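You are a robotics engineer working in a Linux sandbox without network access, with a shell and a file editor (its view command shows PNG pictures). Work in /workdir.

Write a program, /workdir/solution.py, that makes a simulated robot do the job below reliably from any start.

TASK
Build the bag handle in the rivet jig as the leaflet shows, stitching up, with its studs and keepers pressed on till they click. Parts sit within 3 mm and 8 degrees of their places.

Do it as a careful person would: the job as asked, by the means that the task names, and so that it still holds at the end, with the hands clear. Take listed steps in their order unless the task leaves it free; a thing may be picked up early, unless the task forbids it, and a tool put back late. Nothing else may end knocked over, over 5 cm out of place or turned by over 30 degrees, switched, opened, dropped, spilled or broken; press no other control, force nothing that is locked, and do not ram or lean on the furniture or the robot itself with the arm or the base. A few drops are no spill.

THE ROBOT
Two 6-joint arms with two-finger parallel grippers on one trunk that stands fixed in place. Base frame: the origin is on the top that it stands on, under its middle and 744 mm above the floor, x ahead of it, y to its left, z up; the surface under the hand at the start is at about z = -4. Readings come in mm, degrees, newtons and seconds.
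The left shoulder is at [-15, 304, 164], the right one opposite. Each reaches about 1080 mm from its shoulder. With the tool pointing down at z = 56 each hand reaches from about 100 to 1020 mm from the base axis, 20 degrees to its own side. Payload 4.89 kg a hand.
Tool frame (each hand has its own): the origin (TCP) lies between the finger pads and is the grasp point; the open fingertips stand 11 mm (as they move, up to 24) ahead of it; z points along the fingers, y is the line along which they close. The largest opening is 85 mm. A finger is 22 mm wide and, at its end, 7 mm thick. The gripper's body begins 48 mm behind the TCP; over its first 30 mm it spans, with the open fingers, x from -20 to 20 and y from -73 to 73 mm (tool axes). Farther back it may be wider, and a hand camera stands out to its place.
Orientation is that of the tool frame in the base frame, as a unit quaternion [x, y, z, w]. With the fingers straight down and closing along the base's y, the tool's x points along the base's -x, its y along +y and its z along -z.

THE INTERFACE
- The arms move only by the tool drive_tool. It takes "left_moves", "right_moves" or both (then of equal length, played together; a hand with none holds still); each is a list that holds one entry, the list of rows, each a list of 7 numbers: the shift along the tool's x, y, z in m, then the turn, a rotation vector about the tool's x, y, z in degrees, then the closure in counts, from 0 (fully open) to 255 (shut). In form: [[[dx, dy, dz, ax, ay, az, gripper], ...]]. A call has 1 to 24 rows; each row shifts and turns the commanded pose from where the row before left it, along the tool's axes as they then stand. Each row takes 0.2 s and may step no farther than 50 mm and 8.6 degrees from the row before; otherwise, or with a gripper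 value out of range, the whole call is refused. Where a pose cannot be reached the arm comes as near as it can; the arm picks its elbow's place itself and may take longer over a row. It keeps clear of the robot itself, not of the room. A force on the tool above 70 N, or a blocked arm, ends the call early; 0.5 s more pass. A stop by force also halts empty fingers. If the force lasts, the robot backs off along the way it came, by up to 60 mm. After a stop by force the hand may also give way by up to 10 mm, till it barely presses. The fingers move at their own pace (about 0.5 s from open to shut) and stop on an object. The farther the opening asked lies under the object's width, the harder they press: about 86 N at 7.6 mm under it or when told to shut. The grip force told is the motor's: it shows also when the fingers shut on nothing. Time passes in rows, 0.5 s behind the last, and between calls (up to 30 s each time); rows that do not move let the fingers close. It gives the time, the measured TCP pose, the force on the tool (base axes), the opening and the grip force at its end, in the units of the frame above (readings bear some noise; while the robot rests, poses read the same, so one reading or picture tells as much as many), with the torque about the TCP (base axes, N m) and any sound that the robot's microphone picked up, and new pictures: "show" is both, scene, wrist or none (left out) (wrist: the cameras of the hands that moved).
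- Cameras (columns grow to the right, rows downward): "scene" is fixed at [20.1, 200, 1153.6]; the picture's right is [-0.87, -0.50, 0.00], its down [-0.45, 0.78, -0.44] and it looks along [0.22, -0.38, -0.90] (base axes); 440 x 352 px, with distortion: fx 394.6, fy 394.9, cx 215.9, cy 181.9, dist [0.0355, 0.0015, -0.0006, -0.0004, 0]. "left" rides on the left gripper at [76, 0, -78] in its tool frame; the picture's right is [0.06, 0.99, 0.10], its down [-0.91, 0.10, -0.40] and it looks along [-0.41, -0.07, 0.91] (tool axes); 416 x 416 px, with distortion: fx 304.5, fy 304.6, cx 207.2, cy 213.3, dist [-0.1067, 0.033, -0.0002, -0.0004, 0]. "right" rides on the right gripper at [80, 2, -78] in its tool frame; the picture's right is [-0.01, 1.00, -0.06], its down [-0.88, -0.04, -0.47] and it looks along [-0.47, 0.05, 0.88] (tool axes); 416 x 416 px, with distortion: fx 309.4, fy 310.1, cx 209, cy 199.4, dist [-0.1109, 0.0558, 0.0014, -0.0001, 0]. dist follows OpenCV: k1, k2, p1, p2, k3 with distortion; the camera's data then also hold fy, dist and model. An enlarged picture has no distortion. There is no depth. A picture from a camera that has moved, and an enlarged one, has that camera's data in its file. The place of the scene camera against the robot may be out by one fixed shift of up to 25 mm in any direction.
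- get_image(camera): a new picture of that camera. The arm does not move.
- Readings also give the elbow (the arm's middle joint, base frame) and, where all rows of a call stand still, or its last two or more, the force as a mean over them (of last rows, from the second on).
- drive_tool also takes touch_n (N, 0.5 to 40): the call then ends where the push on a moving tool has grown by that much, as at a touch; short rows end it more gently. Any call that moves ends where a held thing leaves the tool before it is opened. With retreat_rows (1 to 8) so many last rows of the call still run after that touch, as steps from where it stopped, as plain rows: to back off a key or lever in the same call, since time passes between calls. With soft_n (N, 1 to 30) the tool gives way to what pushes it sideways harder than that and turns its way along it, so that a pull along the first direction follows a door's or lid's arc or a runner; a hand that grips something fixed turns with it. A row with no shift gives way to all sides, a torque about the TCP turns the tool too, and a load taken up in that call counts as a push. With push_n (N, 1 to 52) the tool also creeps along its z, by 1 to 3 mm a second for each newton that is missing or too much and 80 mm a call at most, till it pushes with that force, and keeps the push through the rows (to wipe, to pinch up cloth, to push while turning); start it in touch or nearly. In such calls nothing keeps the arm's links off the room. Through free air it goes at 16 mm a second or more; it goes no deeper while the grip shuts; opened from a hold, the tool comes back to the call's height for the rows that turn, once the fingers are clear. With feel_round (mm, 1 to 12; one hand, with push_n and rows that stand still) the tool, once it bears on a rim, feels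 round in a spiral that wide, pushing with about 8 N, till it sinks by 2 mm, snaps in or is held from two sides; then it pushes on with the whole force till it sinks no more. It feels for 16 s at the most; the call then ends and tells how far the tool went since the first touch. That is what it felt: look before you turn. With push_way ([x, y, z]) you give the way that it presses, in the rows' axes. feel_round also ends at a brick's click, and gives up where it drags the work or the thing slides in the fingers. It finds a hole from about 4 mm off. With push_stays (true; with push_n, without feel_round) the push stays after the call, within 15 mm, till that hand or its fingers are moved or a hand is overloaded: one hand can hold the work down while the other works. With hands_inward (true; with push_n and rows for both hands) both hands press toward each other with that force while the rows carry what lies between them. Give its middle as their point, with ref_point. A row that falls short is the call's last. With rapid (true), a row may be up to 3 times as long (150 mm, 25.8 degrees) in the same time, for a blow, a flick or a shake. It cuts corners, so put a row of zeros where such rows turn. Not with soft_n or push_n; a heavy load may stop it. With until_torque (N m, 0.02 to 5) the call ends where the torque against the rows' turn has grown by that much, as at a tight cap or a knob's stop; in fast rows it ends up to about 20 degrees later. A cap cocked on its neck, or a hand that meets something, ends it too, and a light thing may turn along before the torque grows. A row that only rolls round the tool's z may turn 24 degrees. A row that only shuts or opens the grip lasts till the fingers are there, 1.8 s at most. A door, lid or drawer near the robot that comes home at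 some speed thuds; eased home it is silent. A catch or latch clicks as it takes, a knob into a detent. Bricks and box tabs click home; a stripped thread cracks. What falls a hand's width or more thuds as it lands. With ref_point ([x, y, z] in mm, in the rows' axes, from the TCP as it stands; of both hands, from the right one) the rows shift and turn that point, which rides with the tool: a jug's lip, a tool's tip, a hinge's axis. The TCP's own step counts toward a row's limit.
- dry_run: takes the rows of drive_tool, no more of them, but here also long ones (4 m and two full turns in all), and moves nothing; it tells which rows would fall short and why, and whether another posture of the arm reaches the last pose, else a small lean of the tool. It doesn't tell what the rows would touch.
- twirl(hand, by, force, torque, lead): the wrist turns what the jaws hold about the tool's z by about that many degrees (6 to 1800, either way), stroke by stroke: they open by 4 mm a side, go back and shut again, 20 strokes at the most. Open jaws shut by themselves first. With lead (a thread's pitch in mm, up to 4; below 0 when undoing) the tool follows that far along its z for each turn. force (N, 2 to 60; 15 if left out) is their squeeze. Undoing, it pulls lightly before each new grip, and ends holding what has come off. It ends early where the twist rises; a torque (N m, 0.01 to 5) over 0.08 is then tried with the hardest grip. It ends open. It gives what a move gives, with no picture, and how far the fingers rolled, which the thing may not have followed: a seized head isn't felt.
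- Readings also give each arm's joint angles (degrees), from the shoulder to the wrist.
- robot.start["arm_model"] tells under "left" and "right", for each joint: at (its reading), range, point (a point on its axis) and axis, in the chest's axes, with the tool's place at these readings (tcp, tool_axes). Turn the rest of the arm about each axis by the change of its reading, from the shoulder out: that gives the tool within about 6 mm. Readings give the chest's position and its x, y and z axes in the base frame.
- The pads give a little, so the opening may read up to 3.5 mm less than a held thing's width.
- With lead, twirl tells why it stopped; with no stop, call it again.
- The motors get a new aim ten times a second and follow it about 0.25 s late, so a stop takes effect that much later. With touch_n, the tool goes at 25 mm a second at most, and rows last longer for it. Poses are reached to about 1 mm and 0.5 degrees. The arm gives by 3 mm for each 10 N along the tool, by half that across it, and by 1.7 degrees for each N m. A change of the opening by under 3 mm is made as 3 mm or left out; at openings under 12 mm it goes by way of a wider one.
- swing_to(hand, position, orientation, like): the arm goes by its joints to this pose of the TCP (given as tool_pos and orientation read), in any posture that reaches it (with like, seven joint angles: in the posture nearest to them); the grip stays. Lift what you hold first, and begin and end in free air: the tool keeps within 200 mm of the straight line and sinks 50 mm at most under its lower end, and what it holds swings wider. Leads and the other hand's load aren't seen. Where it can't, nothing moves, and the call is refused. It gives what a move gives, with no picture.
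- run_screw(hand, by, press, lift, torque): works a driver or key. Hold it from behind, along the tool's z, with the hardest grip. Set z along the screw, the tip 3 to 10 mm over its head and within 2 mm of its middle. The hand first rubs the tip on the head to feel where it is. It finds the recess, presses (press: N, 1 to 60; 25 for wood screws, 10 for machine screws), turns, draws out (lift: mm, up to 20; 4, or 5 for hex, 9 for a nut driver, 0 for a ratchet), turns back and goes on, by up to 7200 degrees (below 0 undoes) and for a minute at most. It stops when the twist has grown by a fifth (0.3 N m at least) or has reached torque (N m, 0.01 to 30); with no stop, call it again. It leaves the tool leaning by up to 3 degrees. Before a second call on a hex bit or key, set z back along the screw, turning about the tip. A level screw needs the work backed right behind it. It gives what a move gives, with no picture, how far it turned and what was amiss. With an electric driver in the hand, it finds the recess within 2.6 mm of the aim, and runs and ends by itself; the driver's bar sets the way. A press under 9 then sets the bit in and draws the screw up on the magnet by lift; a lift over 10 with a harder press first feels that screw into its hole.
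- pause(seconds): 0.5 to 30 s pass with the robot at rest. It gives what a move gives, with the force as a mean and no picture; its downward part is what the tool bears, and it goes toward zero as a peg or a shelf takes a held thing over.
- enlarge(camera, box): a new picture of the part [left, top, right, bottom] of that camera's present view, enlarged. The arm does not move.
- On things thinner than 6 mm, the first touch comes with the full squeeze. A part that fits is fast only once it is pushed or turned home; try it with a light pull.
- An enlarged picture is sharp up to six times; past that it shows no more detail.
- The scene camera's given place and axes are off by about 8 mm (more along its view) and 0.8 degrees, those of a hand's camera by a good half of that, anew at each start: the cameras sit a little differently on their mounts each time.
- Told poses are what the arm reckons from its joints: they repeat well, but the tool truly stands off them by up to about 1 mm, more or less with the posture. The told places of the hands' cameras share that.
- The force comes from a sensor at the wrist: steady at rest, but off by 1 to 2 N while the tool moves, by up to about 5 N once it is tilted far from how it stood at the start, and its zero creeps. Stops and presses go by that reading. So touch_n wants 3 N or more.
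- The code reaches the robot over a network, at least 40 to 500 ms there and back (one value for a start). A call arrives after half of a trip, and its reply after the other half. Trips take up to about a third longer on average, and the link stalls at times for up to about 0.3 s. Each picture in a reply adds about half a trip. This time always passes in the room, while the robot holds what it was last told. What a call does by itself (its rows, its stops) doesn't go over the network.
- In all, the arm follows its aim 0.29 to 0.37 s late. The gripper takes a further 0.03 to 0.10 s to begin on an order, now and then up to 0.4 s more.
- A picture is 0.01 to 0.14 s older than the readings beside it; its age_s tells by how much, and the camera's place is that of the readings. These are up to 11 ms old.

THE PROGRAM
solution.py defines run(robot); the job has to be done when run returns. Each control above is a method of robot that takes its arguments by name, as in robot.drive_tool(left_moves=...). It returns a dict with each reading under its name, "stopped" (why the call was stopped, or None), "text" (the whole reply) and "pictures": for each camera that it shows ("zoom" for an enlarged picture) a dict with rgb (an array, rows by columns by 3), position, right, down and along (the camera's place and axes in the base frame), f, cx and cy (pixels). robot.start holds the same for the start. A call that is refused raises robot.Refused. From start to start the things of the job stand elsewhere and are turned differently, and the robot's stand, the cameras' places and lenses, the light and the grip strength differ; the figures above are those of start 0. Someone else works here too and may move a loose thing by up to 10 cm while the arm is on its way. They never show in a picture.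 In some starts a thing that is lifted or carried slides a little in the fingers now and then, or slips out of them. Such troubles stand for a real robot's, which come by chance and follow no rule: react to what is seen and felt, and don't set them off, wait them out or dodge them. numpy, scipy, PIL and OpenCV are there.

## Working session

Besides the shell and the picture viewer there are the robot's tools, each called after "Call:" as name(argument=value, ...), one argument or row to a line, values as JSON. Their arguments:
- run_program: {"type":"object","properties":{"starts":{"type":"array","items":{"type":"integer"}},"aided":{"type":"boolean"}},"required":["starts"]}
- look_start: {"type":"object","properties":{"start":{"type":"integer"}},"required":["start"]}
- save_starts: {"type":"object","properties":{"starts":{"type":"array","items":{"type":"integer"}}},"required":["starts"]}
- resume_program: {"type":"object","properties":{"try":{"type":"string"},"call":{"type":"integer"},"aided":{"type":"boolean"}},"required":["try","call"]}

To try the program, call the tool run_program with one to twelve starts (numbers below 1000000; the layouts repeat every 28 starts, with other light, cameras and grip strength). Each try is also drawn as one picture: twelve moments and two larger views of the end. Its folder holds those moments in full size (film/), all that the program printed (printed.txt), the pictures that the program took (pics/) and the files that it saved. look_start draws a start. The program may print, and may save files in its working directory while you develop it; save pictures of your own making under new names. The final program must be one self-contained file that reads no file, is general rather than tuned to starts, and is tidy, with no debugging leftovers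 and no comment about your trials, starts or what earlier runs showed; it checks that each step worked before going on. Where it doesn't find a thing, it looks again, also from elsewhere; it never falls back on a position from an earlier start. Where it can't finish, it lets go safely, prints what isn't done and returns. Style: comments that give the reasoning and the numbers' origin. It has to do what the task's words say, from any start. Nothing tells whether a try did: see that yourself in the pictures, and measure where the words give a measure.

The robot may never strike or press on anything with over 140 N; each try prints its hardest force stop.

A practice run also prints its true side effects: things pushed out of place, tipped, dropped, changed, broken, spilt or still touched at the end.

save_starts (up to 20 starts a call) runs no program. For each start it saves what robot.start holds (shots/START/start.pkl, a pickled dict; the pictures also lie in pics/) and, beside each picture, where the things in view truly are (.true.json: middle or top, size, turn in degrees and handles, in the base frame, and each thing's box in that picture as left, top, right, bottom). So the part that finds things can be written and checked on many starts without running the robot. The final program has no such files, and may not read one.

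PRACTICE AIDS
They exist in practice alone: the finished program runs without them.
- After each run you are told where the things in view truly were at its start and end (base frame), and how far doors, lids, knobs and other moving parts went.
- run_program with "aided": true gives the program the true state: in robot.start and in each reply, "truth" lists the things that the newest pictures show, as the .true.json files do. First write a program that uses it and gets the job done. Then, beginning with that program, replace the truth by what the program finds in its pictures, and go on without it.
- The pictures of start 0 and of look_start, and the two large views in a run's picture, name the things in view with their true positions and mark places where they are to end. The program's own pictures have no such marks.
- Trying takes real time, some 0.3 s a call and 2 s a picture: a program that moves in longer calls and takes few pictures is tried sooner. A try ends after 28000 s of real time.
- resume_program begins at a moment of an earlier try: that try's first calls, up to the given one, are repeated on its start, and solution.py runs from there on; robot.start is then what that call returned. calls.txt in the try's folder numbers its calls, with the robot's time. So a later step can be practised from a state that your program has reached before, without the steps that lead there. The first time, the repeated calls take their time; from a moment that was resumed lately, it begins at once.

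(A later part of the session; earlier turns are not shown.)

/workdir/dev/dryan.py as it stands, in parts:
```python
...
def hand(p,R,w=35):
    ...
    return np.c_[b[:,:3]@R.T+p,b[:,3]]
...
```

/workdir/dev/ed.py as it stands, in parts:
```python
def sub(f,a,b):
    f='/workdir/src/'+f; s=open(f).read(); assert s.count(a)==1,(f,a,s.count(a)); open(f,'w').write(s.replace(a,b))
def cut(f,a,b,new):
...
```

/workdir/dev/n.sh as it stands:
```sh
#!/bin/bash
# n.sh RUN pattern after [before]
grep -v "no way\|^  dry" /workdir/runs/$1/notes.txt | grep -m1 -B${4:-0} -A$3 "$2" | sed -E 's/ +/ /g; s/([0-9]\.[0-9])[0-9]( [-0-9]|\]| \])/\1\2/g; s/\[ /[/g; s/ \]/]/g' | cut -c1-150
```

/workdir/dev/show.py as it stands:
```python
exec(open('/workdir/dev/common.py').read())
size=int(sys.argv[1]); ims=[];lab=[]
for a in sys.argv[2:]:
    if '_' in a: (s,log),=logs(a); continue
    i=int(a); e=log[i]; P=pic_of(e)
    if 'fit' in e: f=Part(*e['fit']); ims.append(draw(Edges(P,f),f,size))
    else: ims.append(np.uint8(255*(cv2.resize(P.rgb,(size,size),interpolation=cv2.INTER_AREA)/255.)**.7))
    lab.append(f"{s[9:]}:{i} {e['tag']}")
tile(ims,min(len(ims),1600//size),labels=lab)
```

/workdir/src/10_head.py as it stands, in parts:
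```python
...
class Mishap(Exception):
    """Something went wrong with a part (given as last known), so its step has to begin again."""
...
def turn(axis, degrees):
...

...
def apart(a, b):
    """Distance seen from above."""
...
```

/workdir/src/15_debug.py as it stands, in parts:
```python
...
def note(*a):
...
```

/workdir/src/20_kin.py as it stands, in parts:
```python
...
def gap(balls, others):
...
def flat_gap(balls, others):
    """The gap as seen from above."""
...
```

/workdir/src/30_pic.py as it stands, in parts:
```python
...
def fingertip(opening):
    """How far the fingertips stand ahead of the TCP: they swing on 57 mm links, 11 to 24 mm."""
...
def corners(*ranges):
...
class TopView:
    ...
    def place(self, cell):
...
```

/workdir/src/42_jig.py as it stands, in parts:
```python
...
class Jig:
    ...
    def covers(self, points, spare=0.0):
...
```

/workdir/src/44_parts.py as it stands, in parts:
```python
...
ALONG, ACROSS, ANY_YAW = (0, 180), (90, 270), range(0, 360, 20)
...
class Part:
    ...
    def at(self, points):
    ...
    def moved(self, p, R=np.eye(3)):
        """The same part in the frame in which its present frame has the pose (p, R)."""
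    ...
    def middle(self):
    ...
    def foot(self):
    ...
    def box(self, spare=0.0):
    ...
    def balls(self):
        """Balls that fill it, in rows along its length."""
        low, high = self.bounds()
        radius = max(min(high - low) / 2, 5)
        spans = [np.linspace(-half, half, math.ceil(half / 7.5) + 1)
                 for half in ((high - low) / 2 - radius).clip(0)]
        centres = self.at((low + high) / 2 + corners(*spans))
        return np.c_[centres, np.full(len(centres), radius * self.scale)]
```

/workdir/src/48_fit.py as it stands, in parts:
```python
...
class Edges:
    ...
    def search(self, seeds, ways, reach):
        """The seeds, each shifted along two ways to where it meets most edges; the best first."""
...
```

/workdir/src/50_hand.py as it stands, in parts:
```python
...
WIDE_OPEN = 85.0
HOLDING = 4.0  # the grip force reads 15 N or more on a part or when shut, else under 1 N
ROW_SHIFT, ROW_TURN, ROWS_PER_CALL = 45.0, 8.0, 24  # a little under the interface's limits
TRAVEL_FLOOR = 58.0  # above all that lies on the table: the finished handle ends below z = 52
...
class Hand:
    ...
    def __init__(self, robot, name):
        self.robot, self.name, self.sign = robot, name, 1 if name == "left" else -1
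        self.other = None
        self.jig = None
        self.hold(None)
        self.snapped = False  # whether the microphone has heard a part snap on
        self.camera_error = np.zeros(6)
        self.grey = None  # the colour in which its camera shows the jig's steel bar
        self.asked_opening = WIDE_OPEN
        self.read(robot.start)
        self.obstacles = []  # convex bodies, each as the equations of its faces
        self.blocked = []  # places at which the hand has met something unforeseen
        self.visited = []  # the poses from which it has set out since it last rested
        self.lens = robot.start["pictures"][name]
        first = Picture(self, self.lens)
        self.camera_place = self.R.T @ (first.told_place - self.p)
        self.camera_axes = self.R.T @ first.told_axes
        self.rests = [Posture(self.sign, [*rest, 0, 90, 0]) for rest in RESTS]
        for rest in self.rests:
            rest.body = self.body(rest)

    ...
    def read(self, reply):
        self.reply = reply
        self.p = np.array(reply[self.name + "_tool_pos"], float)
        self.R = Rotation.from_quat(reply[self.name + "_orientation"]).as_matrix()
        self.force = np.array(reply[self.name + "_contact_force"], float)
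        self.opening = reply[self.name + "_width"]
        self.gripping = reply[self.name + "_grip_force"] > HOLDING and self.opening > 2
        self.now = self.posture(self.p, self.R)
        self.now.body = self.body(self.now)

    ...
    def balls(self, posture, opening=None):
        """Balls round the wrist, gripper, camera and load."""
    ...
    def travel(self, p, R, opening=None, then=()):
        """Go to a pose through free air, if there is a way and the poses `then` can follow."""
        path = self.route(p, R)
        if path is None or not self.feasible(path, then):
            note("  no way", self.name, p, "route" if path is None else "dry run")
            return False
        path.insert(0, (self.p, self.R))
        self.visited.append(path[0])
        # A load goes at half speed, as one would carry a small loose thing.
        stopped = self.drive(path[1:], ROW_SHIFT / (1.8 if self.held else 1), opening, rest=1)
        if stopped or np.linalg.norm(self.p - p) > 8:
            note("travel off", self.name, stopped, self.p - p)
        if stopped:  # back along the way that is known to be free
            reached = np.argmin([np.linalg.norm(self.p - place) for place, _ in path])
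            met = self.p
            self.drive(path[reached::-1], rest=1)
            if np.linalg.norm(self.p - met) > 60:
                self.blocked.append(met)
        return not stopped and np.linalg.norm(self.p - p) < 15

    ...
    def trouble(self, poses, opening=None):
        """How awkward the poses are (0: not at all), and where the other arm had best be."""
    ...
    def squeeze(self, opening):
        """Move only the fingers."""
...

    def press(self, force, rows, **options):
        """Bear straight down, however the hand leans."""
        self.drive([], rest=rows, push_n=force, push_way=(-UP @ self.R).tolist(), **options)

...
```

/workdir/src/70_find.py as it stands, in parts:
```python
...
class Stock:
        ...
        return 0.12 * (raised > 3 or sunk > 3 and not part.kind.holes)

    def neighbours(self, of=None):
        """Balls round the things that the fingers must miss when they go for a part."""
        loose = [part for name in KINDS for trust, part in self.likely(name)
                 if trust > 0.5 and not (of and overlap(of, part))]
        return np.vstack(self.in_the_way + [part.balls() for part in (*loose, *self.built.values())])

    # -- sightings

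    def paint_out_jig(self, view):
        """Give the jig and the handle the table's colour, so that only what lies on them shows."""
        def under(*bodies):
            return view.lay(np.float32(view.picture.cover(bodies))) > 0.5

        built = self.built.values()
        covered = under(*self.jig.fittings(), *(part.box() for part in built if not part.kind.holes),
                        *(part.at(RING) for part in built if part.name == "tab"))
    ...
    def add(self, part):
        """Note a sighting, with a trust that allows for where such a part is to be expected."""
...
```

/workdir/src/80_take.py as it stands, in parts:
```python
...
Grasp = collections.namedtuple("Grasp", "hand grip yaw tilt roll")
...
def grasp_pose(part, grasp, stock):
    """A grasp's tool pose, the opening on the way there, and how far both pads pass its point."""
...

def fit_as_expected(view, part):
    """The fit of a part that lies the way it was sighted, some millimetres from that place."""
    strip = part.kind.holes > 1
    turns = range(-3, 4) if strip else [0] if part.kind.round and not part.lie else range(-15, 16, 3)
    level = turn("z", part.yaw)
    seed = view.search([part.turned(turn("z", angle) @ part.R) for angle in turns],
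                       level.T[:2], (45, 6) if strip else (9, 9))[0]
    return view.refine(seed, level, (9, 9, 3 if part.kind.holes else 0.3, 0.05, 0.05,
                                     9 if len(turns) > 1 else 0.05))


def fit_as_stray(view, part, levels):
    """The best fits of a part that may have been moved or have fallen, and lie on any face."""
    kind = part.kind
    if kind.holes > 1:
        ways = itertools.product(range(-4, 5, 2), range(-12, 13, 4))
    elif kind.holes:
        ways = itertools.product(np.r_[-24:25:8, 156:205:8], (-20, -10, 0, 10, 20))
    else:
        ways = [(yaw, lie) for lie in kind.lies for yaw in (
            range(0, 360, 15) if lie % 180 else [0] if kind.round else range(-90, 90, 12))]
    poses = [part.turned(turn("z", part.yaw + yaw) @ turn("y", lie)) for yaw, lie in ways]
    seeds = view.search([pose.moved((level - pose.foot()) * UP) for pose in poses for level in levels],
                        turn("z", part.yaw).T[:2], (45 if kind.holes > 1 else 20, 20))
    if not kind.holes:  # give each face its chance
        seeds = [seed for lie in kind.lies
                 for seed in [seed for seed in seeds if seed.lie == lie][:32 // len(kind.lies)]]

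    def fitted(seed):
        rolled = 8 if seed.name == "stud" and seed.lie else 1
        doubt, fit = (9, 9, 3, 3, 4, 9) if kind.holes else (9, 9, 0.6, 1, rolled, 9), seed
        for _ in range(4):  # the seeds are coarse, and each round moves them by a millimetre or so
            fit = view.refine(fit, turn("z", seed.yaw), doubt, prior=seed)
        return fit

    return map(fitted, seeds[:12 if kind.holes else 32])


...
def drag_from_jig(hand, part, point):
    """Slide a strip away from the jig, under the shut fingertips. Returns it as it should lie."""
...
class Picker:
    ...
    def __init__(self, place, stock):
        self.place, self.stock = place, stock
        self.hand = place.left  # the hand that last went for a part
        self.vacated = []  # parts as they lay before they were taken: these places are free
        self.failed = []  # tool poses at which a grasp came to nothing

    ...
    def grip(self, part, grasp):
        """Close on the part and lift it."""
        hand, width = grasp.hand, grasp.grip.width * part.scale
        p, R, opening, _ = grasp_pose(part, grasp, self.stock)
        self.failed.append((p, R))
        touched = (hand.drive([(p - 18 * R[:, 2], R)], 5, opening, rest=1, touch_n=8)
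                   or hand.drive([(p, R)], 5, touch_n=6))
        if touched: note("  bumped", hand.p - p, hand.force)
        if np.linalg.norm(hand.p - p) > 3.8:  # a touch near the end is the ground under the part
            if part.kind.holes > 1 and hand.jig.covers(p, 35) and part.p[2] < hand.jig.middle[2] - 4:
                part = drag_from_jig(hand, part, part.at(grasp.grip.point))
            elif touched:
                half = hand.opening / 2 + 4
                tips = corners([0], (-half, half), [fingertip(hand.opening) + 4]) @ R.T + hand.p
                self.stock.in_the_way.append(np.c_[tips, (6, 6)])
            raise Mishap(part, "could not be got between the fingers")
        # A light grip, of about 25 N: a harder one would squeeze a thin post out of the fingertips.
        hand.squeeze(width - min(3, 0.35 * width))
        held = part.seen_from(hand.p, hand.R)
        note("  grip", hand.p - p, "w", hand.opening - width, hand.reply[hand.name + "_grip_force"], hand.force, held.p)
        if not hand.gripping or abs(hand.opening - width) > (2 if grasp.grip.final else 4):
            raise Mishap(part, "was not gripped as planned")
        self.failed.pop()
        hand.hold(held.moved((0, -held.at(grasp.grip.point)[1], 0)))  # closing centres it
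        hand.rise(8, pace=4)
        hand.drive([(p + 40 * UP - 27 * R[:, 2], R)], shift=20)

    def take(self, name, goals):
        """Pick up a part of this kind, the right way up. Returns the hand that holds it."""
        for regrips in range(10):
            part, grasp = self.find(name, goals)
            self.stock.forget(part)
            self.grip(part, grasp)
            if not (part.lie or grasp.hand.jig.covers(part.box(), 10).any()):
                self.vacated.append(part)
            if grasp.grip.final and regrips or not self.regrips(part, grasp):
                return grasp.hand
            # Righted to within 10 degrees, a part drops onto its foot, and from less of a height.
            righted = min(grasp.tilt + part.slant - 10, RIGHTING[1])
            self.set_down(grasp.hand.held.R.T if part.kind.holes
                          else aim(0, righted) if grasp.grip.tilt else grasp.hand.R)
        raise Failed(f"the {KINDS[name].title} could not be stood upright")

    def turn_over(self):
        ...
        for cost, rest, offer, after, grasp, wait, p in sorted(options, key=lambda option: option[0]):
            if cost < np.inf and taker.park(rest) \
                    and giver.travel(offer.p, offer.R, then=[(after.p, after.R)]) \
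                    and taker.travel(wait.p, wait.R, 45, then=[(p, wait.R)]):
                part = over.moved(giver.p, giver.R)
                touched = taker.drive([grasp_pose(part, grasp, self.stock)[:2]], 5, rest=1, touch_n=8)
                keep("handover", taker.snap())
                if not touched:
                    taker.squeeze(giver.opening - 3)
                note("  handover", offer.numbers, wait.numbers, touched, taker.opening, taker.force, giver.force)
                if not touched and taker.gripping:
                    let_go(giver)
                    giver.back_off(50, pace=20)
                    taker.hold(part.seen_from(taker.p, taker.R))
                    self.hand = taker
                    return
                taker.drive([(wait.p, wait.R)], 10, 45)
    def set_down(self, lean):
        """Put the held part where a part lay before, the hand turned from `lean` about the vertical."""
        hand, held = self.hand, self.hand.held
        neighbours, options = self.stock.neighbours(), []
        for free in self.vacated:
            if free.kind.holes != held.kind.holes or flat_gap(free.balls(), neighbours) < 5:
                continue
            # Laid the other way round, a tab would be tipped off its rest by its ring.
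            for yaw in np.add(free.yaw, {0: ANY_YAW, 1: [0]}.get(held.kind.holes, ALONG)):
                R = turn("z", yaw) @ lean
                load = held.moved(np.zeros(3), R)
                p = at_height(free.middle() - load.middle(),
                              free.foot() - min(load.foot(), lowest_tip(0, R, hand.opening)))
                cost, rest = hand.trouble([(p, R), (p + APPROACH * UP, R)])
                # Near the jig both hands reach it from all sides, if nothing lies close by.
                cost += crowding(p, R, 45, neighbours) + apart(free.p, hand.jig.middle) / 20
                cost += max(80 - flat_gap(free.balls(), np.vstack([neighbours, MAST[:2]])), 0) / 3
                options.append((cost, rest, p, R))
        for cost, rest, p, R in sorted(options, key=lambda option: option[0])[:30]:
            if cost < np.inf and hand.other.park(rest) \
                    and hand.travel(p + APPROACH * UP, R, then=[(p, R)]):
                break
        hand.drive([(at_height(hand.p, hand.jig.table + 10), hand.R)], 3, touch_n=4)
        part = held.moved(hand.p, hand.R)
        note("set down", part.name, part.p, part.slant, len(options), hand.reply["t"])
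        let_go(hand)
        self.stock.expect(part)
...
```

```bash
cd /workdir && cat > dev/st5.py <<'E'
import pickle,sys,numpy as np
for run in sys.argv[1:]:
    T=pickle.load(open(f'/workdir/runs/{run}/trace.pkl','rb'))
    print(run)
    n=0
    for a,e in zip(T,T[1:]):
        rows=list(e['rows'].values())[0][0]
        asked=85*(1-rows[-1][6]/255)
        if 170<e['t']<420 and asked<20:
            print(round(e['t'],1),e['hand'][0],len(rows),'asked %.1f'%asked,'w',e['opening'],'F',e['grip'],e['held'],'dt %.1f'%(e['t']-a['t']))
            n+=1
            if n>26: break
E
python3 dev/st5.py 043_start208 043_start207
```

```text
043_start208
184.1 r 1 asked 3.6 w 5.7 F 3.4 None dt 5.8
185.4 r 1 asked 13.7 w 14.1 F 0.0 None dt 1.3
187.0 r 4 asked 13.7 w 14.1 F 0.0 None dt 1.6
190.8 r 13 asked 13.7 w 14.1 F 0.1 None dt 3.8
220.1 r 1 asked 3.6 w 5.7 F 3.3 None dt 5.9
221.3 r 1 asked 13.7 w 14.1 F 0.0 None dt 1.2
223.0 r 4 asked 13.7 w 14.1 F 0.1 None dt 1.7
226.8 r 13 asked 13.7 w 14.1 F 0.0 None dt 3.8
252.5 r 1 asked 3.6 w 5.7 F 3.6 None dt 1.2
253.8 r 1 asked 13.7 w 14.1 F 0.0 None dt 1.3
255.4 r 4 asked 13.7 w 14.1 F 0.0 None dt 1.6
287.7 r 1 asked 3.6 w 5.7 F 3.3 None dt 5.9
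288.9 r 1 asked 13.7 w 14.1 F 0.2 None dt 1.2
290.6 r 4 asked 13.7 w 14.1 F 0.0 None dt 1.7
311.1 r 1 asked 3.6 w 5.7 F 4.8 None dt 5.9
312.5 r 3 asked 3.6 w 5.7 F 5.0 post dt 1.4
314.0 r 3 asked 3.6 w 3.9 F 0.1 post dt 1.5
315.3 r 1 asked 11.9 w 12.0 F 0.0 None dt 1.3
316.9 r 4 asked 11.9 w 12.0 F 0.0 None dt 1.6
340.1 r 1 asked 3.6 w 5.7 F 2.3 None dt 5.9
341.3 r 1 asked 13.7 w 14.1 F 0.0 None dt 1.2
343.0 r 4 asked 13.7 w 14.1 F 0.1 None dt 1.7
367.4 r 1 asked 3.6 w 5.7 F 4.7 None dt 5.9
368.8 r 3 asked 3.6 w 5.7 F 4.0 post dt 1.4
370.1 r 1 asked 13.7 w 14.1 F 0.1 None dt 1.3
371.7 r 4 asked 13.7 w 14.1 F 0.1 None dt 1.6
396.9 r 1 asked 3.6 w 5.7 F 5.4 None dt 5.8
043_start207
194.5 l 1 asked 4.0 w 6.4 F 41.4 None dt 1.3
195.8 l 3 asked 4.0 w 6.4 F 41.0 post dt 1.3
197.0 l 3 asked 4.0 w 6.4 F 41.0 post dt 1.2
206.2 l 17 asked 4.0 w 6.4 F 41.5 post dt 4.1
208.6 l 8 asked 4.0 w 6.4 F 40.6 post dt 2.4
210.4 l 6 asked 4.0 w 6.4 F 41.3 post dt 1.8
218.1 l 1 asked 4.0 w 6.4 F 41.9 post dt 7.7
219.2 l 1 asked 14.4 w 14.0 F 0.0 None dt 1.1
220.6 l 4 asked 14.4 w 14.0 F 0.1 None dt 1.4
238.8 r 1 asked 4.0 w 6.4 F 41.5 None dt 1.3
240.0 r 3 asked 4.0 w 6.4 F 41.5 post dt 1.2
241.3 r 3 asked 4.0 w 6.4 F 41.8 post dt 1.3
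244.5 r 12 asked 4.0 w 6.4 F 41.3 post dt 3.2
246.7 r 7 asked 4.0 w 6.4 F 41.9 post dt 2.2
248.6 r 6 asked 4.0 w 6.4 F 41.2 post dt 1.9
265.8 r 1 asked 4.0 w 6.4 F 41.4 post dt 17.2
267.1 r 1 asked 14.4 w 14.0 F 0.1 None dt 1.3
268.6 r 4 asked 14.4 w 14.0 F 0.0 None dt 1.5
277.0 r 1 asked 4.0 w 6.4 F 41.7 None dt 1.3
278.2 r 3 asked 4.0 w 6.4 F 41.4 post dt 1.2
279.5 r 3 asked 4.0 w 6.4 F 41.5 post dt 1.3
281.3 r 5 asked 4.0 w 6.4 F 41.5 post dt 1.8
283.5 r 7 asked 4.0 w 6.4 F 41.4 post dt 2.2
285.4 r 6 asked 4.0 w 6.4 F 41.6 post dt 1.9
291.3 r 1 asked 4.0 w 6.4 F 41.2 post dt 5.9
292.3 r 1 asked 14.4 w 14.0 F 0.0 None dt 1.0
293.8 r 4 asked 14.4 w 14.0 F 0.0 None dt 1.5
```

```bash
cd /workdir && cat > dev/st6.py <<'E'
import pickle,sys,glob,numpy as np
for d in sorted(glob.glob('/workdir/runs/03[3-9]*')+glob.glob('/workdir/runs/04*')):
    if d.endswith('208'): continue
    try: T=pickle.load(open(d+'/trace.pkl','rb'))
    except: continue
    for a,e in zip(T,T[1:]):
        if 'grip' not in e: break
        rows=list(e['rows'].values())[0][0]
        asked=85*(1-rows[-1][6]/255)
        if 0.7<e['grip']<12 and asked>1:
            print(d.split('/')[-1],round(e['t'],1),e['hand'][0],len(rows),'asked %.1f'%asked,'w',e['opening'],'F',e['grip'],e['held'],'prev',a['opening'],a['grip'],(e['stopped'] or '')[:20])
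E
python3 dev/st6.py | awk '{c[$1]++; if (c[$1]<=3) print}' | head -50;  python3 dev/st6.py | wc -l
```

```text
033_start15 518.1 r 3 asked 12.6 w 11.9 F 0.9 stud prev 15.1 18.6 stopped in row 3 (ri
033_start19 471.1 r 3 asked 9.5 w 12.4 F 11.7 post prev 12.4 12.0 
033_start20 215.2 r 1 asked 3.8 w 6.1 F 11.9 None prev 24.0 0.1 
033_start20 228.3 r 19 asked 3.8 w 6.1 F 11.8 post prev 44.8 0.2 
033_start20 278.1 r 6 asked 3.8 w 6.1 F 11.7 post prev 6.1 12.4 
034_start26 802.7 r 1 asked 21.5 w 21.6 F 1.9 None prev 36.0 0.2 
035_start5 597.8 l 1 asked 22.1 w 22.0 F 0.9 None prev 36.1 0.6 
036_start13 862.8 l 4 asked 34.6 w 35.1 F 1.1 None prev 35.1 0.1 stopped in row 4 (le
036_start9 890.6 l 1 asked 23.8 w 22.4 F 1.4 None prev 37.6 0.1 
037_start16 590.9 r 1 asked 33.9 w 34.0 F 0.9 None prev 25.9 21.5 
039_start10 385.3 r 14 asked 45.0 w 44.9 F 0.9 None prev 44.9 0.0 
039_start16 779.2 l 1 asked 23.0 w 23.6 F 0.9 None prev 37.3 0.1 
040_start204 857.2 l 1 asked 57.7 w 59.9 F 7.2 None prev 65.1 0.1 stopped in row 1 (le
13
```

```bash
cd /workdir && dev/n.sh 043_start208 "did not click" 6 14; echo ......; dev/n.sh 043_start208 "could not be got" 32 8
```

```text
 grip [-0.0 0.07 0.1] w 1.6 20.4 [0. 0.8 0.4] [-0.0 0.07 25.5]
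held 166 [-0.2 0.09 25.3] [-0.2 0.09 -0.1] [-0.0 0.01 -0.] trust 0.4 0.47 w 15.9
carry stud -120.0 yaw 140.04 cost 70.2 70.21
held 167 [-0.8 0.53 25.0] [-0.8 0.54 -0.4] [-0. 2. 0.] trust 0.4 0.56 w 15.9
 >> 1534.5 stopped in row 7 (left hand): touch
PLACE stud [-0.1 -0.1 5.] [-0.3 -0.3 0.]
 >> 1551.9 the left tool went since the first touch: [-0.8, -0.9, -0.9]
 felt [-0.5 -1.3 3.8] [-1. 2.6 9.5]
held 168 [-0.9 0.64 25.0] [-0.0 0.1 -0.0] [-0.0 0.01 -0.] trust 0.5 0.55 w 15.9
 >> 1559.4 stopped in row 9 (left hand): touch
PLACE stud [0.7 -0.5 4.82] [-0.3 -0.3 1.5]
 >> 1576.8 the left tool went since the first touch: [-0.6, 4.5, -3.7]
 felt [-0.1 4.01 1.1] [-1.9 1.8 7.3]
 top [0.3 -0.0 -3.2] [0.2 -0.1 0.1]
MISHAP the dome stud did not click on [293.5 -203.2 99.1] 1588.6
view 169 left [348.1 -141.4 167.3] 1212 t 1598.8
view 170 left [264.6 -171.1 205.3] 1189 t 1601.8
hover stud 1.0 [292.6 -204.0 22.3] left 0 15 0 (260, 0, 0) t 1610.2
inspect 171 stud [288.7 -204.4 22.3] [-3.9 -0.4 0.01] yaw -0.0 slant 0.0 trust 0.3 0.52 stray
hover stud 1.0 [405.8 -431.2 -8.0] right 0 15 0 (160, 0, 0) t 1616.6
inspect 172 stud [404.8 -430.9 -8.1] [-0.9 0.28 -0.0] yaw -0.0 slant 0.0 trust 1.0 1.16 
......
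hover stud 1.0 [330.6 -220.5 6.67] right 0 15 7 (180, 0, 0) t 1844.3
inspect 188 stud [327.6 -219.2 -0.4] [-2.9 1.39 -7.1] yaw -2.44 slant 0.35 trust 0.5 0.93 stray
hover stud 0.93 [327.6 -219.2 -0.4] right 0 15 0 (220, 0, 0) t 1850.9
inspect 189 stud [329.5 -221.3 6.65] [1.9 -2.1 7.13] yaw 1.48 slant 87.96 trust 0.6 0.82 stray
hover stud 0.82 [329.5 -221.3 6.65] right 0 14 0 (220, 0, 0) t 1860.7
inspect 190 stud [329.2 -221.1 6.67] [-0.3 0.2 0.0] yaw 0.21 slant 87.96 trust 0.6 0.78 stray
 >> 1868.4 stopped in row 2 (right hand): touch
 bumped [0.0 0.17 18.3] [-0.5 -0.6 1.7]
MISHAP the dome stud could not be got between the fingers [326.7 -218.9 42.] 1868.4
view 191 right [399.3 -285.9 159.1] 1216 t 1874.3
view 192 right [306.0 -271.2 203.6] 1171 t 1878.8
hover stud 1.0 [329.2 -221.1 6.71] left 0 14 7 (160, -16, -8) t 1893.3
inspect 193 stud [330.3 -220.4 6.86] [1.1 0.71 0.1] yaw -1.64 slant 85.39 trust 0.7 1.07 stray
 >> 1901.5 stopped in row 4 (left hand): touch
 bumped [2.9 -1.4 9.36] [1. -1.3 -0.9]
MISHAP the dome stud could not be got between the fingers [339.2 -229.5 37.8] 1901.5
view 194 left [262.2 -126.2 174.2] 1206 t 1912.7
view 195 left [317.7 -237.7 200.3] 1160 t 1924.9
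hover stud 1.0 [330.3 -220.4 6.71] left 0 14 0 (100, 0, 0) t 1935.2
inspect 196 stud [331.1 -220.6 6.74] [0.7 -0.1 0.03] yaw 0.72 slant 90.0 trust 0.7 0.91 stray
 >> 1941.6 stopped in row 9 (left hand): touch
 bumped [-0.0 0.32 22.3] [0.9 -0.2 0.7]
MISHAP the dome stud could not be got between the fingers [328.5 -218.2 46.5] 1941.6
view 197 left [450.6 -201.1 168.1] 1221 t 1948.8
view 198 left [254.7 -138.2 198.4] 1158 t 1951.9
hover stud 1.0 [331.1 -220.6 6.71] left 0 14 -7 (160, 0, 0) t 1960.3
inspect 199 stud [331.1 -220.2 6.67] [-0.0 0.37 -0.0] yaw 2.07 slant 90.0 trust 0.8 1.0 stray
 >> 1967.0 stopped in row 9 (left hand): touch
 bumped [0.4 -0.0 21.8] [-0.5 0.1 1.3]
MISHAP the dome stud could not be got between the fingers [325.2 -212.4 46.] 1967.0
view 200 left [421.5 -212.7 174.4] 1205 t 1973.9
view 201 left [287.5 -243.4 209.7] 1173 t 1982.8
hover stud 1.0 [331.1 -220.2 6.67] right 0 15 0 (0, -40, 0) t 2006.6
inspect 202 stud [330.2 -221.7 6.63] [-0.8 -1.5 -0.0] yaw -1.83 slant 90.0 trust 0.7 0.87 stray
 >> 2012.5 stopped in row 5 (right hand): touch
 bumped [-20.2 17.3 32.6] [-1.7 0.8 1.4]
MISHAP the dome stud could not be got between the fingers [299.2 -195.4 57.8] 2012.5
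view 203 right [365.1 -171.0 165.8] 1211 t 2019.6
view 204 right [335.0 -244.9 204.7] 1165 t 2022.0
hover stud 1.0 [330.2 -221.7 6.63] right 0 14 -7 (320, 32, 0) t 2031.8
inspect 205 stud [330.5 -222.3 6.6] [0.3 -0.5 0.03] yaw 0.66 slant 90.0 trust 1.1 1.3 stray
```

```bash
cd /workdir && python3 dev/show.py 400 043_start208 165 166 171 189 193 196 199 205; grep "grip.*w 1.6" -B6 runs/043_start208/notes.txt | cut -c1-150
```

```text
hover stud 0.86 [430.49  71.4   -0.76] left 0 15 0 (0, -50, 0) t 1497.5
inspect 163 stud [427.26  64.42  -1.6 ] [-3.23 -6.98 -0.85] yaw 97.68 slant 88.66 trust 0.4 0.79 stray
hover stud 0.79 [427.26  64.42  -1.6 ] left 0 15 0 (180, -8, 0) t 1508.2
inspect 164 stud [430.27  67.02  -8.77] [ 3.01  2.6  -7.17] yaw 0.85 slant 0.17 trust 0.55 0.81 stray
hover stud 0.81 [430.27  67.02  -8.77] left 0 15 0 (220, 0, 0) t 1513.2
inspect 165 stud [430.53  64.7   -8.8 ] [ 0.26 -2.32 -0.03] yaw 0.0 slant 0.17 trust 0.56 0.71 stray
  grip [-0.07  0.07  0.1 ] w 1.62 20.4 [0.  0.8 0.4] [-0.01  0.07 25.5 ]
```

View /workdir/out/a.png

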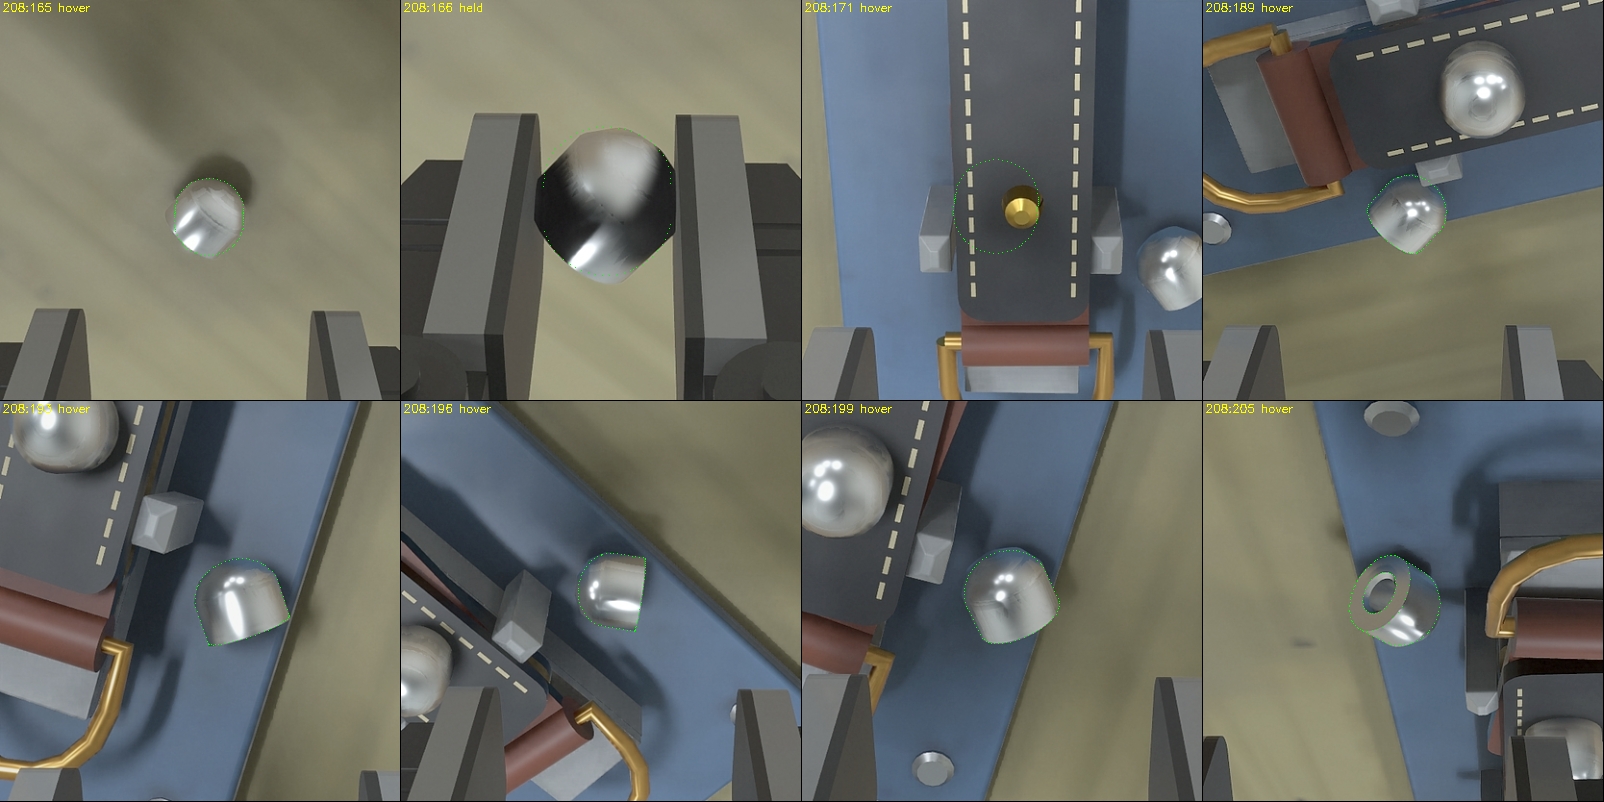

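```bash
cd /workdir && cat > dev/st7.py <<'E'
import glob,re,sys,numpy as np,collections
W=collections.defaultdict(list);H=collections.defaultdict(list)
for d in sorted(glob.glob('/workdir/runs/03[3-9]*')+glob.glob('/workdir/runs/0[4-9]*')):
    try: L=open(d+'/notes.txt').read().split('\n')
    except: continue
    name=None
    for i,l in enumerate(L):
        if l.startswith('hover'): name=l.split()[1]
        m=re.match(r'  grip \[.*?\] w (\S+) (\S+)',l)
        if m:
            nxt=[x for x in L[i+1:i+3] if not x.startswith('   >>')]
            if nxt and nxt[0].startswith('held'):
                tr=float(re.search(r'trust \S+ (\S+)',nxt[0]).group(1))
                W[name].append((float(m.group(1)),tr,d.split('/')[-1],nxt[0].split()[1]))
for k,v in W.items():
    w=np.array([x[0] for x in v]);t=np.array([x[1] for x in v])
    print(k,len(v),'w',np.percentile(w,[0,1,50,99,100]).round(2),'trust',np.percentile(t,[0,1,5,50]).round(2))
    print('   odd',[(x[0],x[1],x[2][:3]+'_'+x[2][9:],x[3]) for x in v if abs(x[0])>0.9 or x[1]<0.6][:12])
E
python3 dev/st7.py
```

```text
post 269 w [-0.27 -0.2   0.09  0.39  0.39] trust [0.59 0.69 0.72 0.84]
   odd [(0.33, 0.59, '035_26', '55')]
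beige 81 w [-0.81 -0.73 -0.01  0.22  0.25] trust [0.49 0.56 0.77 0.91]
   odd [(-0.71, 0.58, '036_10', '87'), (-0.81, 0.49, '036_16', '61')]
core 65 w [-0.24 -0.21  0.03  0.22  0.25] trust [0.15 0.56 0.84 0.9 ]
   odd [(-0.09, 0.15, '033_19', '83')]
tab 115 w [-0.19 -0.11  0.1   0.57  0.84] trust [0.49 0.58 0.66 0.81]
   odd [(0.84, 0.58, '036_9', '136'), (0.03, 0.49, '039_10', '113'), (0.11, 0.59, '039_4', '87')]
black 74 w [-0.67 -0.5   0.04  0.22  0.25] trust [0.56 0.63 0.73 0.8 ]
   odd [(-0.67, 0.56, '036_13', '62')]
stud 184 w [-0.55 -0.55 -0.15  0.32  1.62] trust [0.47 0.48 0.68 0.85]
   odd [(-0.32, 0.47, '034_22', '69'), (-0.25, 0.57, '040_205', '103'), (-0.25, 0.48, '043_205', '76'), (-0.25, 0.59, '043_205', '79'), (1.62, 0.47, '043_208', '166')]
keeper 59 w [-0.34 -0.32 -0.05  0.29  0.29] trust [0.7  0.72 0.74 0.82]
   odd []
```

```bash
cd /workdir && cat > dev/st8.py <<'E'
import glob,re,sys,numpy as np,collections
W=collections.defaultdict(list)
for d in sorted(glob.glob('/workdir/runs/03[3-9]*')+glob.glob('/workdir/runs/0[4-9]*')):
    try: L=open(d+'/notes.txt').read().split('\n')
    except: continue
    for i,l in enumerate(L):
        if l.startswith('PLACE'): name=l.split()[1]; z0=float(l.split('[')[1].split(']')[0].split()[2])
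        if l.startswith('  felt'):
            v=np.array(l.split('[')[1].split(']')[0].split(),float)
            nxt=[x for x in L[i+1:i+25] if x.startswith(('MISHAP','hover','held'))]
            W[name].append((round(np.hypot(*v[:2]),1).item(),z0,v[2].item(),nxt[0][:4] if nxt else 'end',d.split('/')[-1].replace('start','')))
for k,v in W.items():
    print(k,len(v),[x for x in v if x[0]>2.4 or k in('stud','keeper')][:30])
E
python3 dev/st8.py
```

```text
post 272 [(2.5, 1.72, -1.08, 'hove', '033_17'), (5.0, 11.87, 7.77, 'held', '033_22'), (3.1, 16.47, 16.47, 'held', '033_22'), (3.4, 16.25, 16.05, 'held', '033_22'), (3.4, 16.08, 16.18, 'held', '033_22'), (3.2, 16.37, 16.17, 'held', '033_22'), (3.3, 15.82, 16.02, 'held', '033_22'), (3.4, 15.63, 15.73, 'held', '033_22'), (7.3, 15.6, 10.9, 'MISH', '033_22'), (2.6, 9.1, 5.1, 'held', '038_10'), (4.5, 7.88, 4.98, 'held', '038_10'), (4.1, 11.24, 8.94, 'MISH', '040_204'), (3.7, 8.82, 5.42, 'held', '040_205'), (2.9, 8.2, 5.0, 'held', '040_205'), (3.4, 7.11, 4.51, 'MISH', '040_205'), (2.7, 1.23, -0.37, 'hove', '043_212')]
stud 45 [(1.2, 3.64, 0.34, 'hove', '033_0'), (1.3, 3.56, 0.26, 'hove', '033_0'), (0.8, 3.85, 0.85, 'hove', '033_0'), (0.5, 3.34, 1.94, 'hove', '033_1'), (1.1, 5.13, 1.13, 'hove', '033_1'), (0.2, 4.88, -0.72, 'hove', '033_15'), (0.6, 3.21, 1.91, 'hove', '033_15'), (1.0, 4.61, -1.19, 'hove', '033_17'), (1.2, 4.65, -0.05, 'hove', '033_17'), (0.4, 5.21, 0.21, 'hove', '033_18'), (0.2, 5.25, 0.85, 'hove', '033_20'), (0.3, 5.22, 1.32, 'hove', '033_20'), (1.3, 5.35, 2.65, 'hove', '033_21'), (1.2, 6.87, 2.97, 'hove', '033_21'), (0.7, 5.42, 2.02, 'hove', '033_22'), (1.3, 3.18, 2.38, 'MISH', '033_22'), (1.4, 3.06, 2.76, 'hove', '033_9'), (2.2, 4.43, 1.93, 'hove', '033_9'), (0.6, 4.99, 1.79, 'hove', '034_22'), (0.9, 3.09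, 0.09, 'hove', '034_24'), (0.1, 6.66, 1.86, 'hove', '035_26'), (0.5, 5.33, 1.63, 'hove', '035_26'), (0.5, 5.41, 1.91, 'hove', '035_3'), (0.5, 4.17, 0.87, 'hove', '035_3'), (0.9, 5.4, 0.1, 'hove', '035_5'), (1.4, 3.31, -0.69, 'hove', '035_5'), (1.5, 5.73, 2.93, 'end', '036_9'), (2.0, 3.13, 2.83, 'end', '038_9'), (1.4, 4.61, -0.89, 'hove', '040_200'), (0.4, 4.36, -0.14, 'hove', '040_202')]
tab 9 [(4.1, 4.88, 3.08, 'hove', '033_22')]
black 6 []
core 11 [(3.0, 4.94, 4.94, 'held', '033_23'), (2.7, 5.45, 4.05, 'MISH', '033_23')]
beige 29 [(2.7, 15.99, 15.29, 'held', '036_16'), (2.9, 16.79, 16.09, 'held', '036_16'), (2.9, 16.57, 15.97, 'held', '036_16'), (3.3, 16.26, 15.96, 'held', '036_16'), (3.3, 16.33, 15.83, 'held', '036_16'), (3.6, 16.27, 15.97, 'held', '036_16'), (2.5, 16.61, 16.21, 'MISH', '036_16'), (2.7, 16.37, 15.97, 'held', '036_16')]
```

```bash
cd /workdir && cat dev/ed.py; sed -n 1,75p src/42_jig.py; cat dev/main_d.py; cat dev/final.py
```

```text
def sub(f,a,b):
    f='/workdir/src/'+f; s=open(f).read(); assert s.count(a)==1,(f,a,s.count(a)); open(f,'w').write(s.replace(a,b))
def cut(f,a,b,new):
    f='/workdir/src/'+f; s=open(f).read(); assert s.count(a)==1,(f,a,s.count(a)); i=s.index(a); j=s.index(b,i) if b else len(s); open(f,'w').write(s[:i]+new+s[j:])
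# ---------------------------------------------------------------------------------------------
# The jig, and calibrating a hand camera on it
# ---------------------------------------------------------------------------------------------
# Sizes of the kit, measured in calibrated close-ups. The whole kit comes a few percent larger or
# smaller; that one factor ("scale") is read off the spacing of the pockets.
PLATE = (396.0, 81.0)
PLATE_TOP, BAR_TOP = 8.0, 22.0  # above the table
POCKETS = np.array([-120.0, -55.0, 0.0, 55.0, 120.0])  # along the bar, from right to left
POCKET_RADIUS, POCKET_DEPTH = 7.0, 3.0
RIM_DEPTH = 0.8  # the rim that a pocket shows lies this far under the top that the fingers feel
GUIDES = corners((-132, -32, 32, 132), (-16, 16))  # pins, 8 by 6 mm, that flank the strips
SCREWS = corners((-186, 186), (-29, 29))


class Jig:
    """The jig as one hand sees it: middle pocket (on top of the bar), bearing of the bar, scale."""

    def __init__(self, numbers):
        self.numbers = np.array(numbers, float)
        self.middle, self.yaw, self.scale = self.numbers[:3], numbers[3], numbers[4]
        self.table = self.middle[2] - BAR_TOP * self.scale

    def at(self, points):
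        """Base-frame places of points given along, across and above the bar."""
        return self.middle + self.scale * np.asarray(points) @ turn("z", self.yaw).T

    def pockets(self):
        return self.at(corners(POCKETS, [0], [-RIM_DEPTH]))

    def covers(self, points, spare=0.0):
        offset = (points - self.middle) @ turn("z", self.yaw)[:, :2] / self.scale
        return (np.abs(offset) < np.array(PLATE) / 2 + spare).all(-1)

    def slabs(self):
        """The corners of the plate and of the bar."""
        x, y = np.array(PLATE) / 2
        return [self.at(corners((-x, x), (-y, y), (-BAR_TOP, PLATE_TOP - BAR_TOP))),
                self.at(corners((-170, 170), (-12.5, 12.5), (PLATE_TOP - BAR_TOP, 0)))]

    def fittings(self):
        """The corners of the guides and of the screws."""
        boxes = [corners((x - 4, x + 4), (y - 3, y + 3), (-14, 11)) for x, y in GUIDES]
        boxes += [corners((x - 5, x + 5), (y - 5, y + 5), [-13]) for x, y in SCREWS]
        return [self.at(box) for box in boxes]

    def guides(self):
        """Small balls up the edges of the guides."""
        edges = np.vstack([corners((x - 2.5, x + 2.5), (y - 1.5, y + 1.5), (-10, -3, 4, 9.5))
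                           for x, y in GUIDES])
        return np.c_[self.at(edges), np.full(len(edges), 1.5)]

    def balls(self):
        """Balls along the rim of the plate, the edges of the bar and the guides."""
        x, y = np.array(PLATE) / 2 - 3
        rim = self.at([(x, y, -17), (x, -y, -17), (-x, -y, -17), (-x, y, -17), (x, y, -17)])
        bar = [self.at([(-163, side, -7), (163, side, -7)]) for side in (-5, 5)]
        return np.vstack([rods(*((a, b, 3, 70) for a, b in zip(rim, rim[1:])),
                               *((a, b, 7, 50) for a, b in bar)), self.guides()])


def rectangles(view, mask, least_area):
    """For each blob of the mask: middle, length, width, bearing, area, and if it is seen whole."""
    labels, _ = ndimage.label(mask)
    unseen = ndimage.binary_dilation(~view.seen, iterations=2, border_value=1)
    found = []
    for number, window in enumerate(ndimage.find_objects(labels), 1):
        cells = np.argwhere(labels[window] == number) + [w.start for w in window]
        if len(cells) * view.grain ** 2 >= least_area:
            middle, sides, angle = cv2.minAreaRect(np.int32(cells))
            yaw = bearing(view.axes[0]) + angle + (90 if sides[1] > sides[0] else 0)
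            found.append(Blob(view.place(middle), (max(sides) + 1) * view.grain,
                              (min(sides) + 1) * view.grain, yaw, len(cells) * view.grain ** 2,
                              not unseen[tuple(cells.T)].any()))
    return found

DROPS = dict(tab=4, core=2, beige=1, black=3)
_carry = carry
_dice = np.random.default_rng(int(time.time()))
def carry(hand, seat):
    """Practice only: let the part fall somewhere on the way, to exercise the recovery."""
    if DROPS.get(seat.name, 0) > (2 if seat.name == "tab" and seat.along < 0 else 0):
        DROPS[seat.name] -= 1
        for goal in seated(hand.jig, seat):
            p, R = pose_for(hand.held, goal)
            hand.other.park()
            path = hand.route(p + (OVER_POSTS - seat.up) * UP, R)
            if path:
                k = int(len(path) * _dice.uniform(0, 1) ** 0.6) + 1
                hand.drive(path[:k], 25, rest=1)
                note("DROP", seat.name, k, len(path), hand.p)
                hand.squeeze(hand.opening + 8)
    return _carry(hand, seat)


def run(robot):
    global QUIET
    QUIET = True
    place, builder = Workplace(robot), None
    try:
        order = place.read_leaflet()
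        rough = place.find_jig()
        for hand in place.hands:
            place.calibrate(hand, rough)
            rough = hand.jig
        builder = Builder(place, order)
        builder.steps = builder.steps[:11]; builder.build()
        print("built", round(place.left.reply["t"]))
    except (Failed, robot.Refused) as reason:
        print("FAILED", reason, builder and [s.name for s in builder.to_do()])
    finally:
        try:
            for hand in place.hands:
                hand.park()
        finally:
            pickle.dump(LOG, open('log.pkl', 'wb')); pickle.dump(TRACE, open('trace.pkl', 'wb')); open('notes.txt', 'w').write('\n'.join(NOTES) + '\n')
import ast,glob,re
s=''.join(open(f).read() for f in sorted(glob.glob('/workdir/src/*.py')) if 'debug' not in f)
lines=[l for l in s.split('\n') if not re.match(r'\s*((if .*: )?note\(|odd\(|LOG\[|RINGS\.|TRUTH\[|first = found.trust)',l)]
s='\n'.join(lines)
for n in ast.walk(ast.parse(s)):
    if isinstance(n,ast.Call) and getattr(n.func,'id','')=='keep':
        l=lines[n.lineno-1]; a=n.args[1]
        lines[n.lineno-1]=l[:n.col_offset]+l[a.col_offset:a.end_col_offset]+l[n.end_col_offset:]
s='\n'.join(lines).rstrip()+'\n'
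assert not re.search(r'\b(note|keep|odd)\(|LOG|RINGS|TRUTH|QUIET',s)
compile(s,'s','exec'); open('/workdir/solution.py','w').write(s)
for i,l in enumerate(s.split('\n'),1):
    if len(l)>100: print(i,len(l),l.strip()[:60])
print(s.count('\n'),'lines')
```

```bash
cd /workdir && cat > /tmp/e.py <<'E'
exec(open('/workdir/dev/ed.py').read())
sub('50_hand.py','''HOLDING = 4.0  # the grip force reads 15 N or more on a part or when shut, else under 1 N
''','''HOLDING, FIRM = 4.0, 11.0  # grip forces: free fingers read under 2 N, a sound grip over 11 N
''')
sub('50_hand.py','''        self.asked_opening = WIDE_OPEN
''','''        self.asked_opening = WIDE_OPEN
        self.slack = 0.0  # how much farther than usual its jaws have to close for a sound grip
''')
sub('50_hand.py','''        self.opening = reply[self.name + "_width"]
        self.gripping = reply[self.name + "_grip_force"] > HOLDING and self.opening > 2
''','''        self.opening, self.grip_force = reply[self.name + "_width"], reply[self.name + "_grip_force"]
        self.gripping = self.grip_force > HOLDING and self.opening > 2
''')
sub('50_hand.py','''        if stopped or np.linalg.norm(self.p - p) > 8:
            note("travel off"''','''        if stopped or np.linalg.norm(self.p - p) > 8: note("travel off"''')
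sub('50_hand.py','''    def press(self, force''','''    def clasp(self, width):
        """Grip with about 20 N: a harder grip would squeeze a thin post out of the fingertips."""
        while True:
            self.squeeze(width - min(3, 0.35 * width) - self.slack)
            if self.grip_force > FIRM or self.opening < self.asked_opening + 1.5 or self.slack > 1.5:
                return
            self.slack += 0.4
            self.squeeze(self.opening + 4)  # the jaws make no move of less than 3 mm

    def press(self, force''')
sub('80_take.py','''        # A light grip, of about 25 N: a harder one would squeeze a thin post out of the fingertips.
        hand.squeeze(width - min(3, 0.35 * width))
''','''        hand.clasp(width)
''')
sub('80_take.py','''(2 if grasp.grip.final else 4):
            raise Mishap(part, "was not gripped as planned")
        self.failed.pop()
''','''(1.3 if grasp.grip.final else 4):
            raise Mishap(part, "was not gripped as planned")
        if grasp.grip.final:
            self.failed.pop()
''')
sub('80_take.py','''taker.squeeze(giver.opening - 3)''','''taker.clasp(giver.opening)''')
sub('80_take.py','''self.failed = []  # tool poses at which a grasp came to nothing''','''self.failed = []  # tool poses at which a grasp did not yield a part ready to be fitted''')
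sub('80_take.py','''            if not (part.lie or grasp.hand.jig.covers(part.box(), 10).any()):
''','''            if grasp.grip.final and not grasp.hand.jig.covers(part.box(), 10).any():
''')
sub('80_take.py','''np.r_[-24:25:8, 156:205:8]''','''range(0, 360, 9)''')
cut('80_take.py','''            if free.kind.holes != held.kind.holes or''','''                R = turn("z", yaw) @ lean''','''            if free.kind.holes == held.kind.holes:
                # Laid the other way round, a tab would be tipped off its rest by its ring.
                yaws = {0: ANY_YAW, 1: [0]}.get(held.kind.holes, ALONG)
            else:  # a tab also finds room between the rails on which a strip lay
                yaws = ACROSS if held.name == "tab" and free.kind.holes else []
            for yaw in np.add(free.yaw, yaws) if flat_gap(free.balls(), neighbours) > 5 else ():
''')
sub('80_take.py','''                options.append((cost, rest, p, R))
''','''                if load.slant > 45:  # it has yet to be righted, which takes room on one side
                    cost += min(100, *(righting_trouble(either, load.moved(p), self.stock)
                                       for either in self.place.hands))
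                options.append((cost, rest, p, R))
''')
sub('80_take.py','''def fit_as_expected(''','''def righting_trouble(hand, part, stock):
    grip = part.kind.lies[part.lie][0]
    return hand.trouble([grasp_pose(part, Grasp(hand, grip, 0, grip.tilt, 0), stock)[:2]])[0]


def fit_as_expected(''')
sub('44_parts.py','''        centres = self.at((low + high) / 2 + corners(*spans))
        return np.c_[centres, np.full(len(centres), radius * self.scale)]
''','''        centres = (low + high) / 2 + corners(*spans)
        if self.name == "tab":  # and its ring
            centres = np.vstack([centres, corners((36, 43, 50), (-15, 15), [3]),
                                 corners([58], (-7, 7), [3])])
        return np.c_[self.at(centres), np.full(len(centres), radius * self.scale)]
''')
cut('80_take.py','''            if part.kind.holes > 1 and hand.jig.covers(p, 35)''','''            raise Mishap(part, "could not be got''','''            hemmed_in = part.kind.holes > 1 or sum(apart(p, old) < 20 for old, _ in self.failed) > 2
            if hemmed_in and hand.jig.covers(p, 35) and part.foot() < hand.jig.middle[2] - 4:
                part = drag_from_jig(hand, part, part.at(grasp.grip.point))
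            elif touched:
                self.stock.note_bump(hand, part)
''')
sub('70_find.py','''    # -- sightings
''','''    def note_bump(self, hand, part):
        """Note what a finger has met beside a part: under either, unless one is near a known thing."""
        half, neighbours = hand.opening / 2 + 4, self.neighbours(part)
        tips = corners([0], (-half, half), [fingertip(hand.opening) + 4]) @ hand.R.T + hand.p
        tips = [np.r_[tip, 6][None] for tip in tips]
        self.in_the_way += [tip for tip in tips if gap(tip, neighbours) < 8] or tips

    # -- sightings
''')
E
python3 /tmp/e.py; grep -n "balls()" src/*.py | cut -c1-140; grep -n "def gap" -A12 src/20_kin.py; grep -n "def fingertip" -A5 src/*.py
```

```text
src/50_hand.py:70:        self.held, self.load = part, part.balls() if part else np.zeros((0, 4))
src/70_find.py:9:    return flat_gap(one.balls(), other.balls()) < -3
src/70_find.py:25:        self.in_the_way = [self.jig.balls()]
src/70_find.py:52:        levels = {part.foot(), *self.ground(np.vstack([around, part.balls()[:, :3]]))}
src/70_find.py:56:            if self.jig.covers(part.balls()[:, :3]).any():
src/70_find.py:63:        ground = self.ground(np.vstack([part.middle(), part.box(), part.balls()[:, :3]]))
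src/70_find.py:79:        return np.vstack(self.in_the_way + [part.balls() for part in (*loose, *self.built.values())])
src/70_find.py:163:                               and flat_gap(other.balls(), part.balls()) < 8 for other in leather)
src/80_take.py:360:            for yaw in np.add(free.yaw, yaws) if flat_gap(free.balls(), neighbours) > 5 else ():
src/80_take.py:368:                cost += max(80 - flat_gap(free.balls(), np.vstack([neighbours, MAST[:2]])), 0) / 3
22:def gap(balls, others):
23-    return (cdist(balls[:, :3], others[:, :3]) - balls[:, 3:] - others[:, 3]).min()
24-
25-
26-def flat_gap(balls, others):
27-    """The gap as seen from above."""
28-    return gap(balls * (1, 1, 0, 1), others * (1, 1, 0, 1))
29-
30-
31-# The camera mast between the arms: foot, bracket and pole, measured in hand-camera pictures.
32-MAST = rods(((0, 0, 20), (0, 0, 50), 45, 2), ((40, 0, 100), (-80, 0, 100), 25, 5),
33-            ((-10, 0, 100), (-150, 0, 850), 22, 25))
34-
src/30_pic.py:4:def fingertip(opening):
src/30_pic.py-5-    """How far the fingertips stand ahead of the TCP: they swing on 57 mm links, 11 to 24 mm."""
src/30_pic.py-6-    return 23.9 - 57.0 + np.sqrt(57.0 ** 2 - (opening / 2 - 6.3) ** 2)
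src/30_pic.py-7-
src/30_pic.py-8-
src/30_pic.py-9-def corners(*ranges):
```

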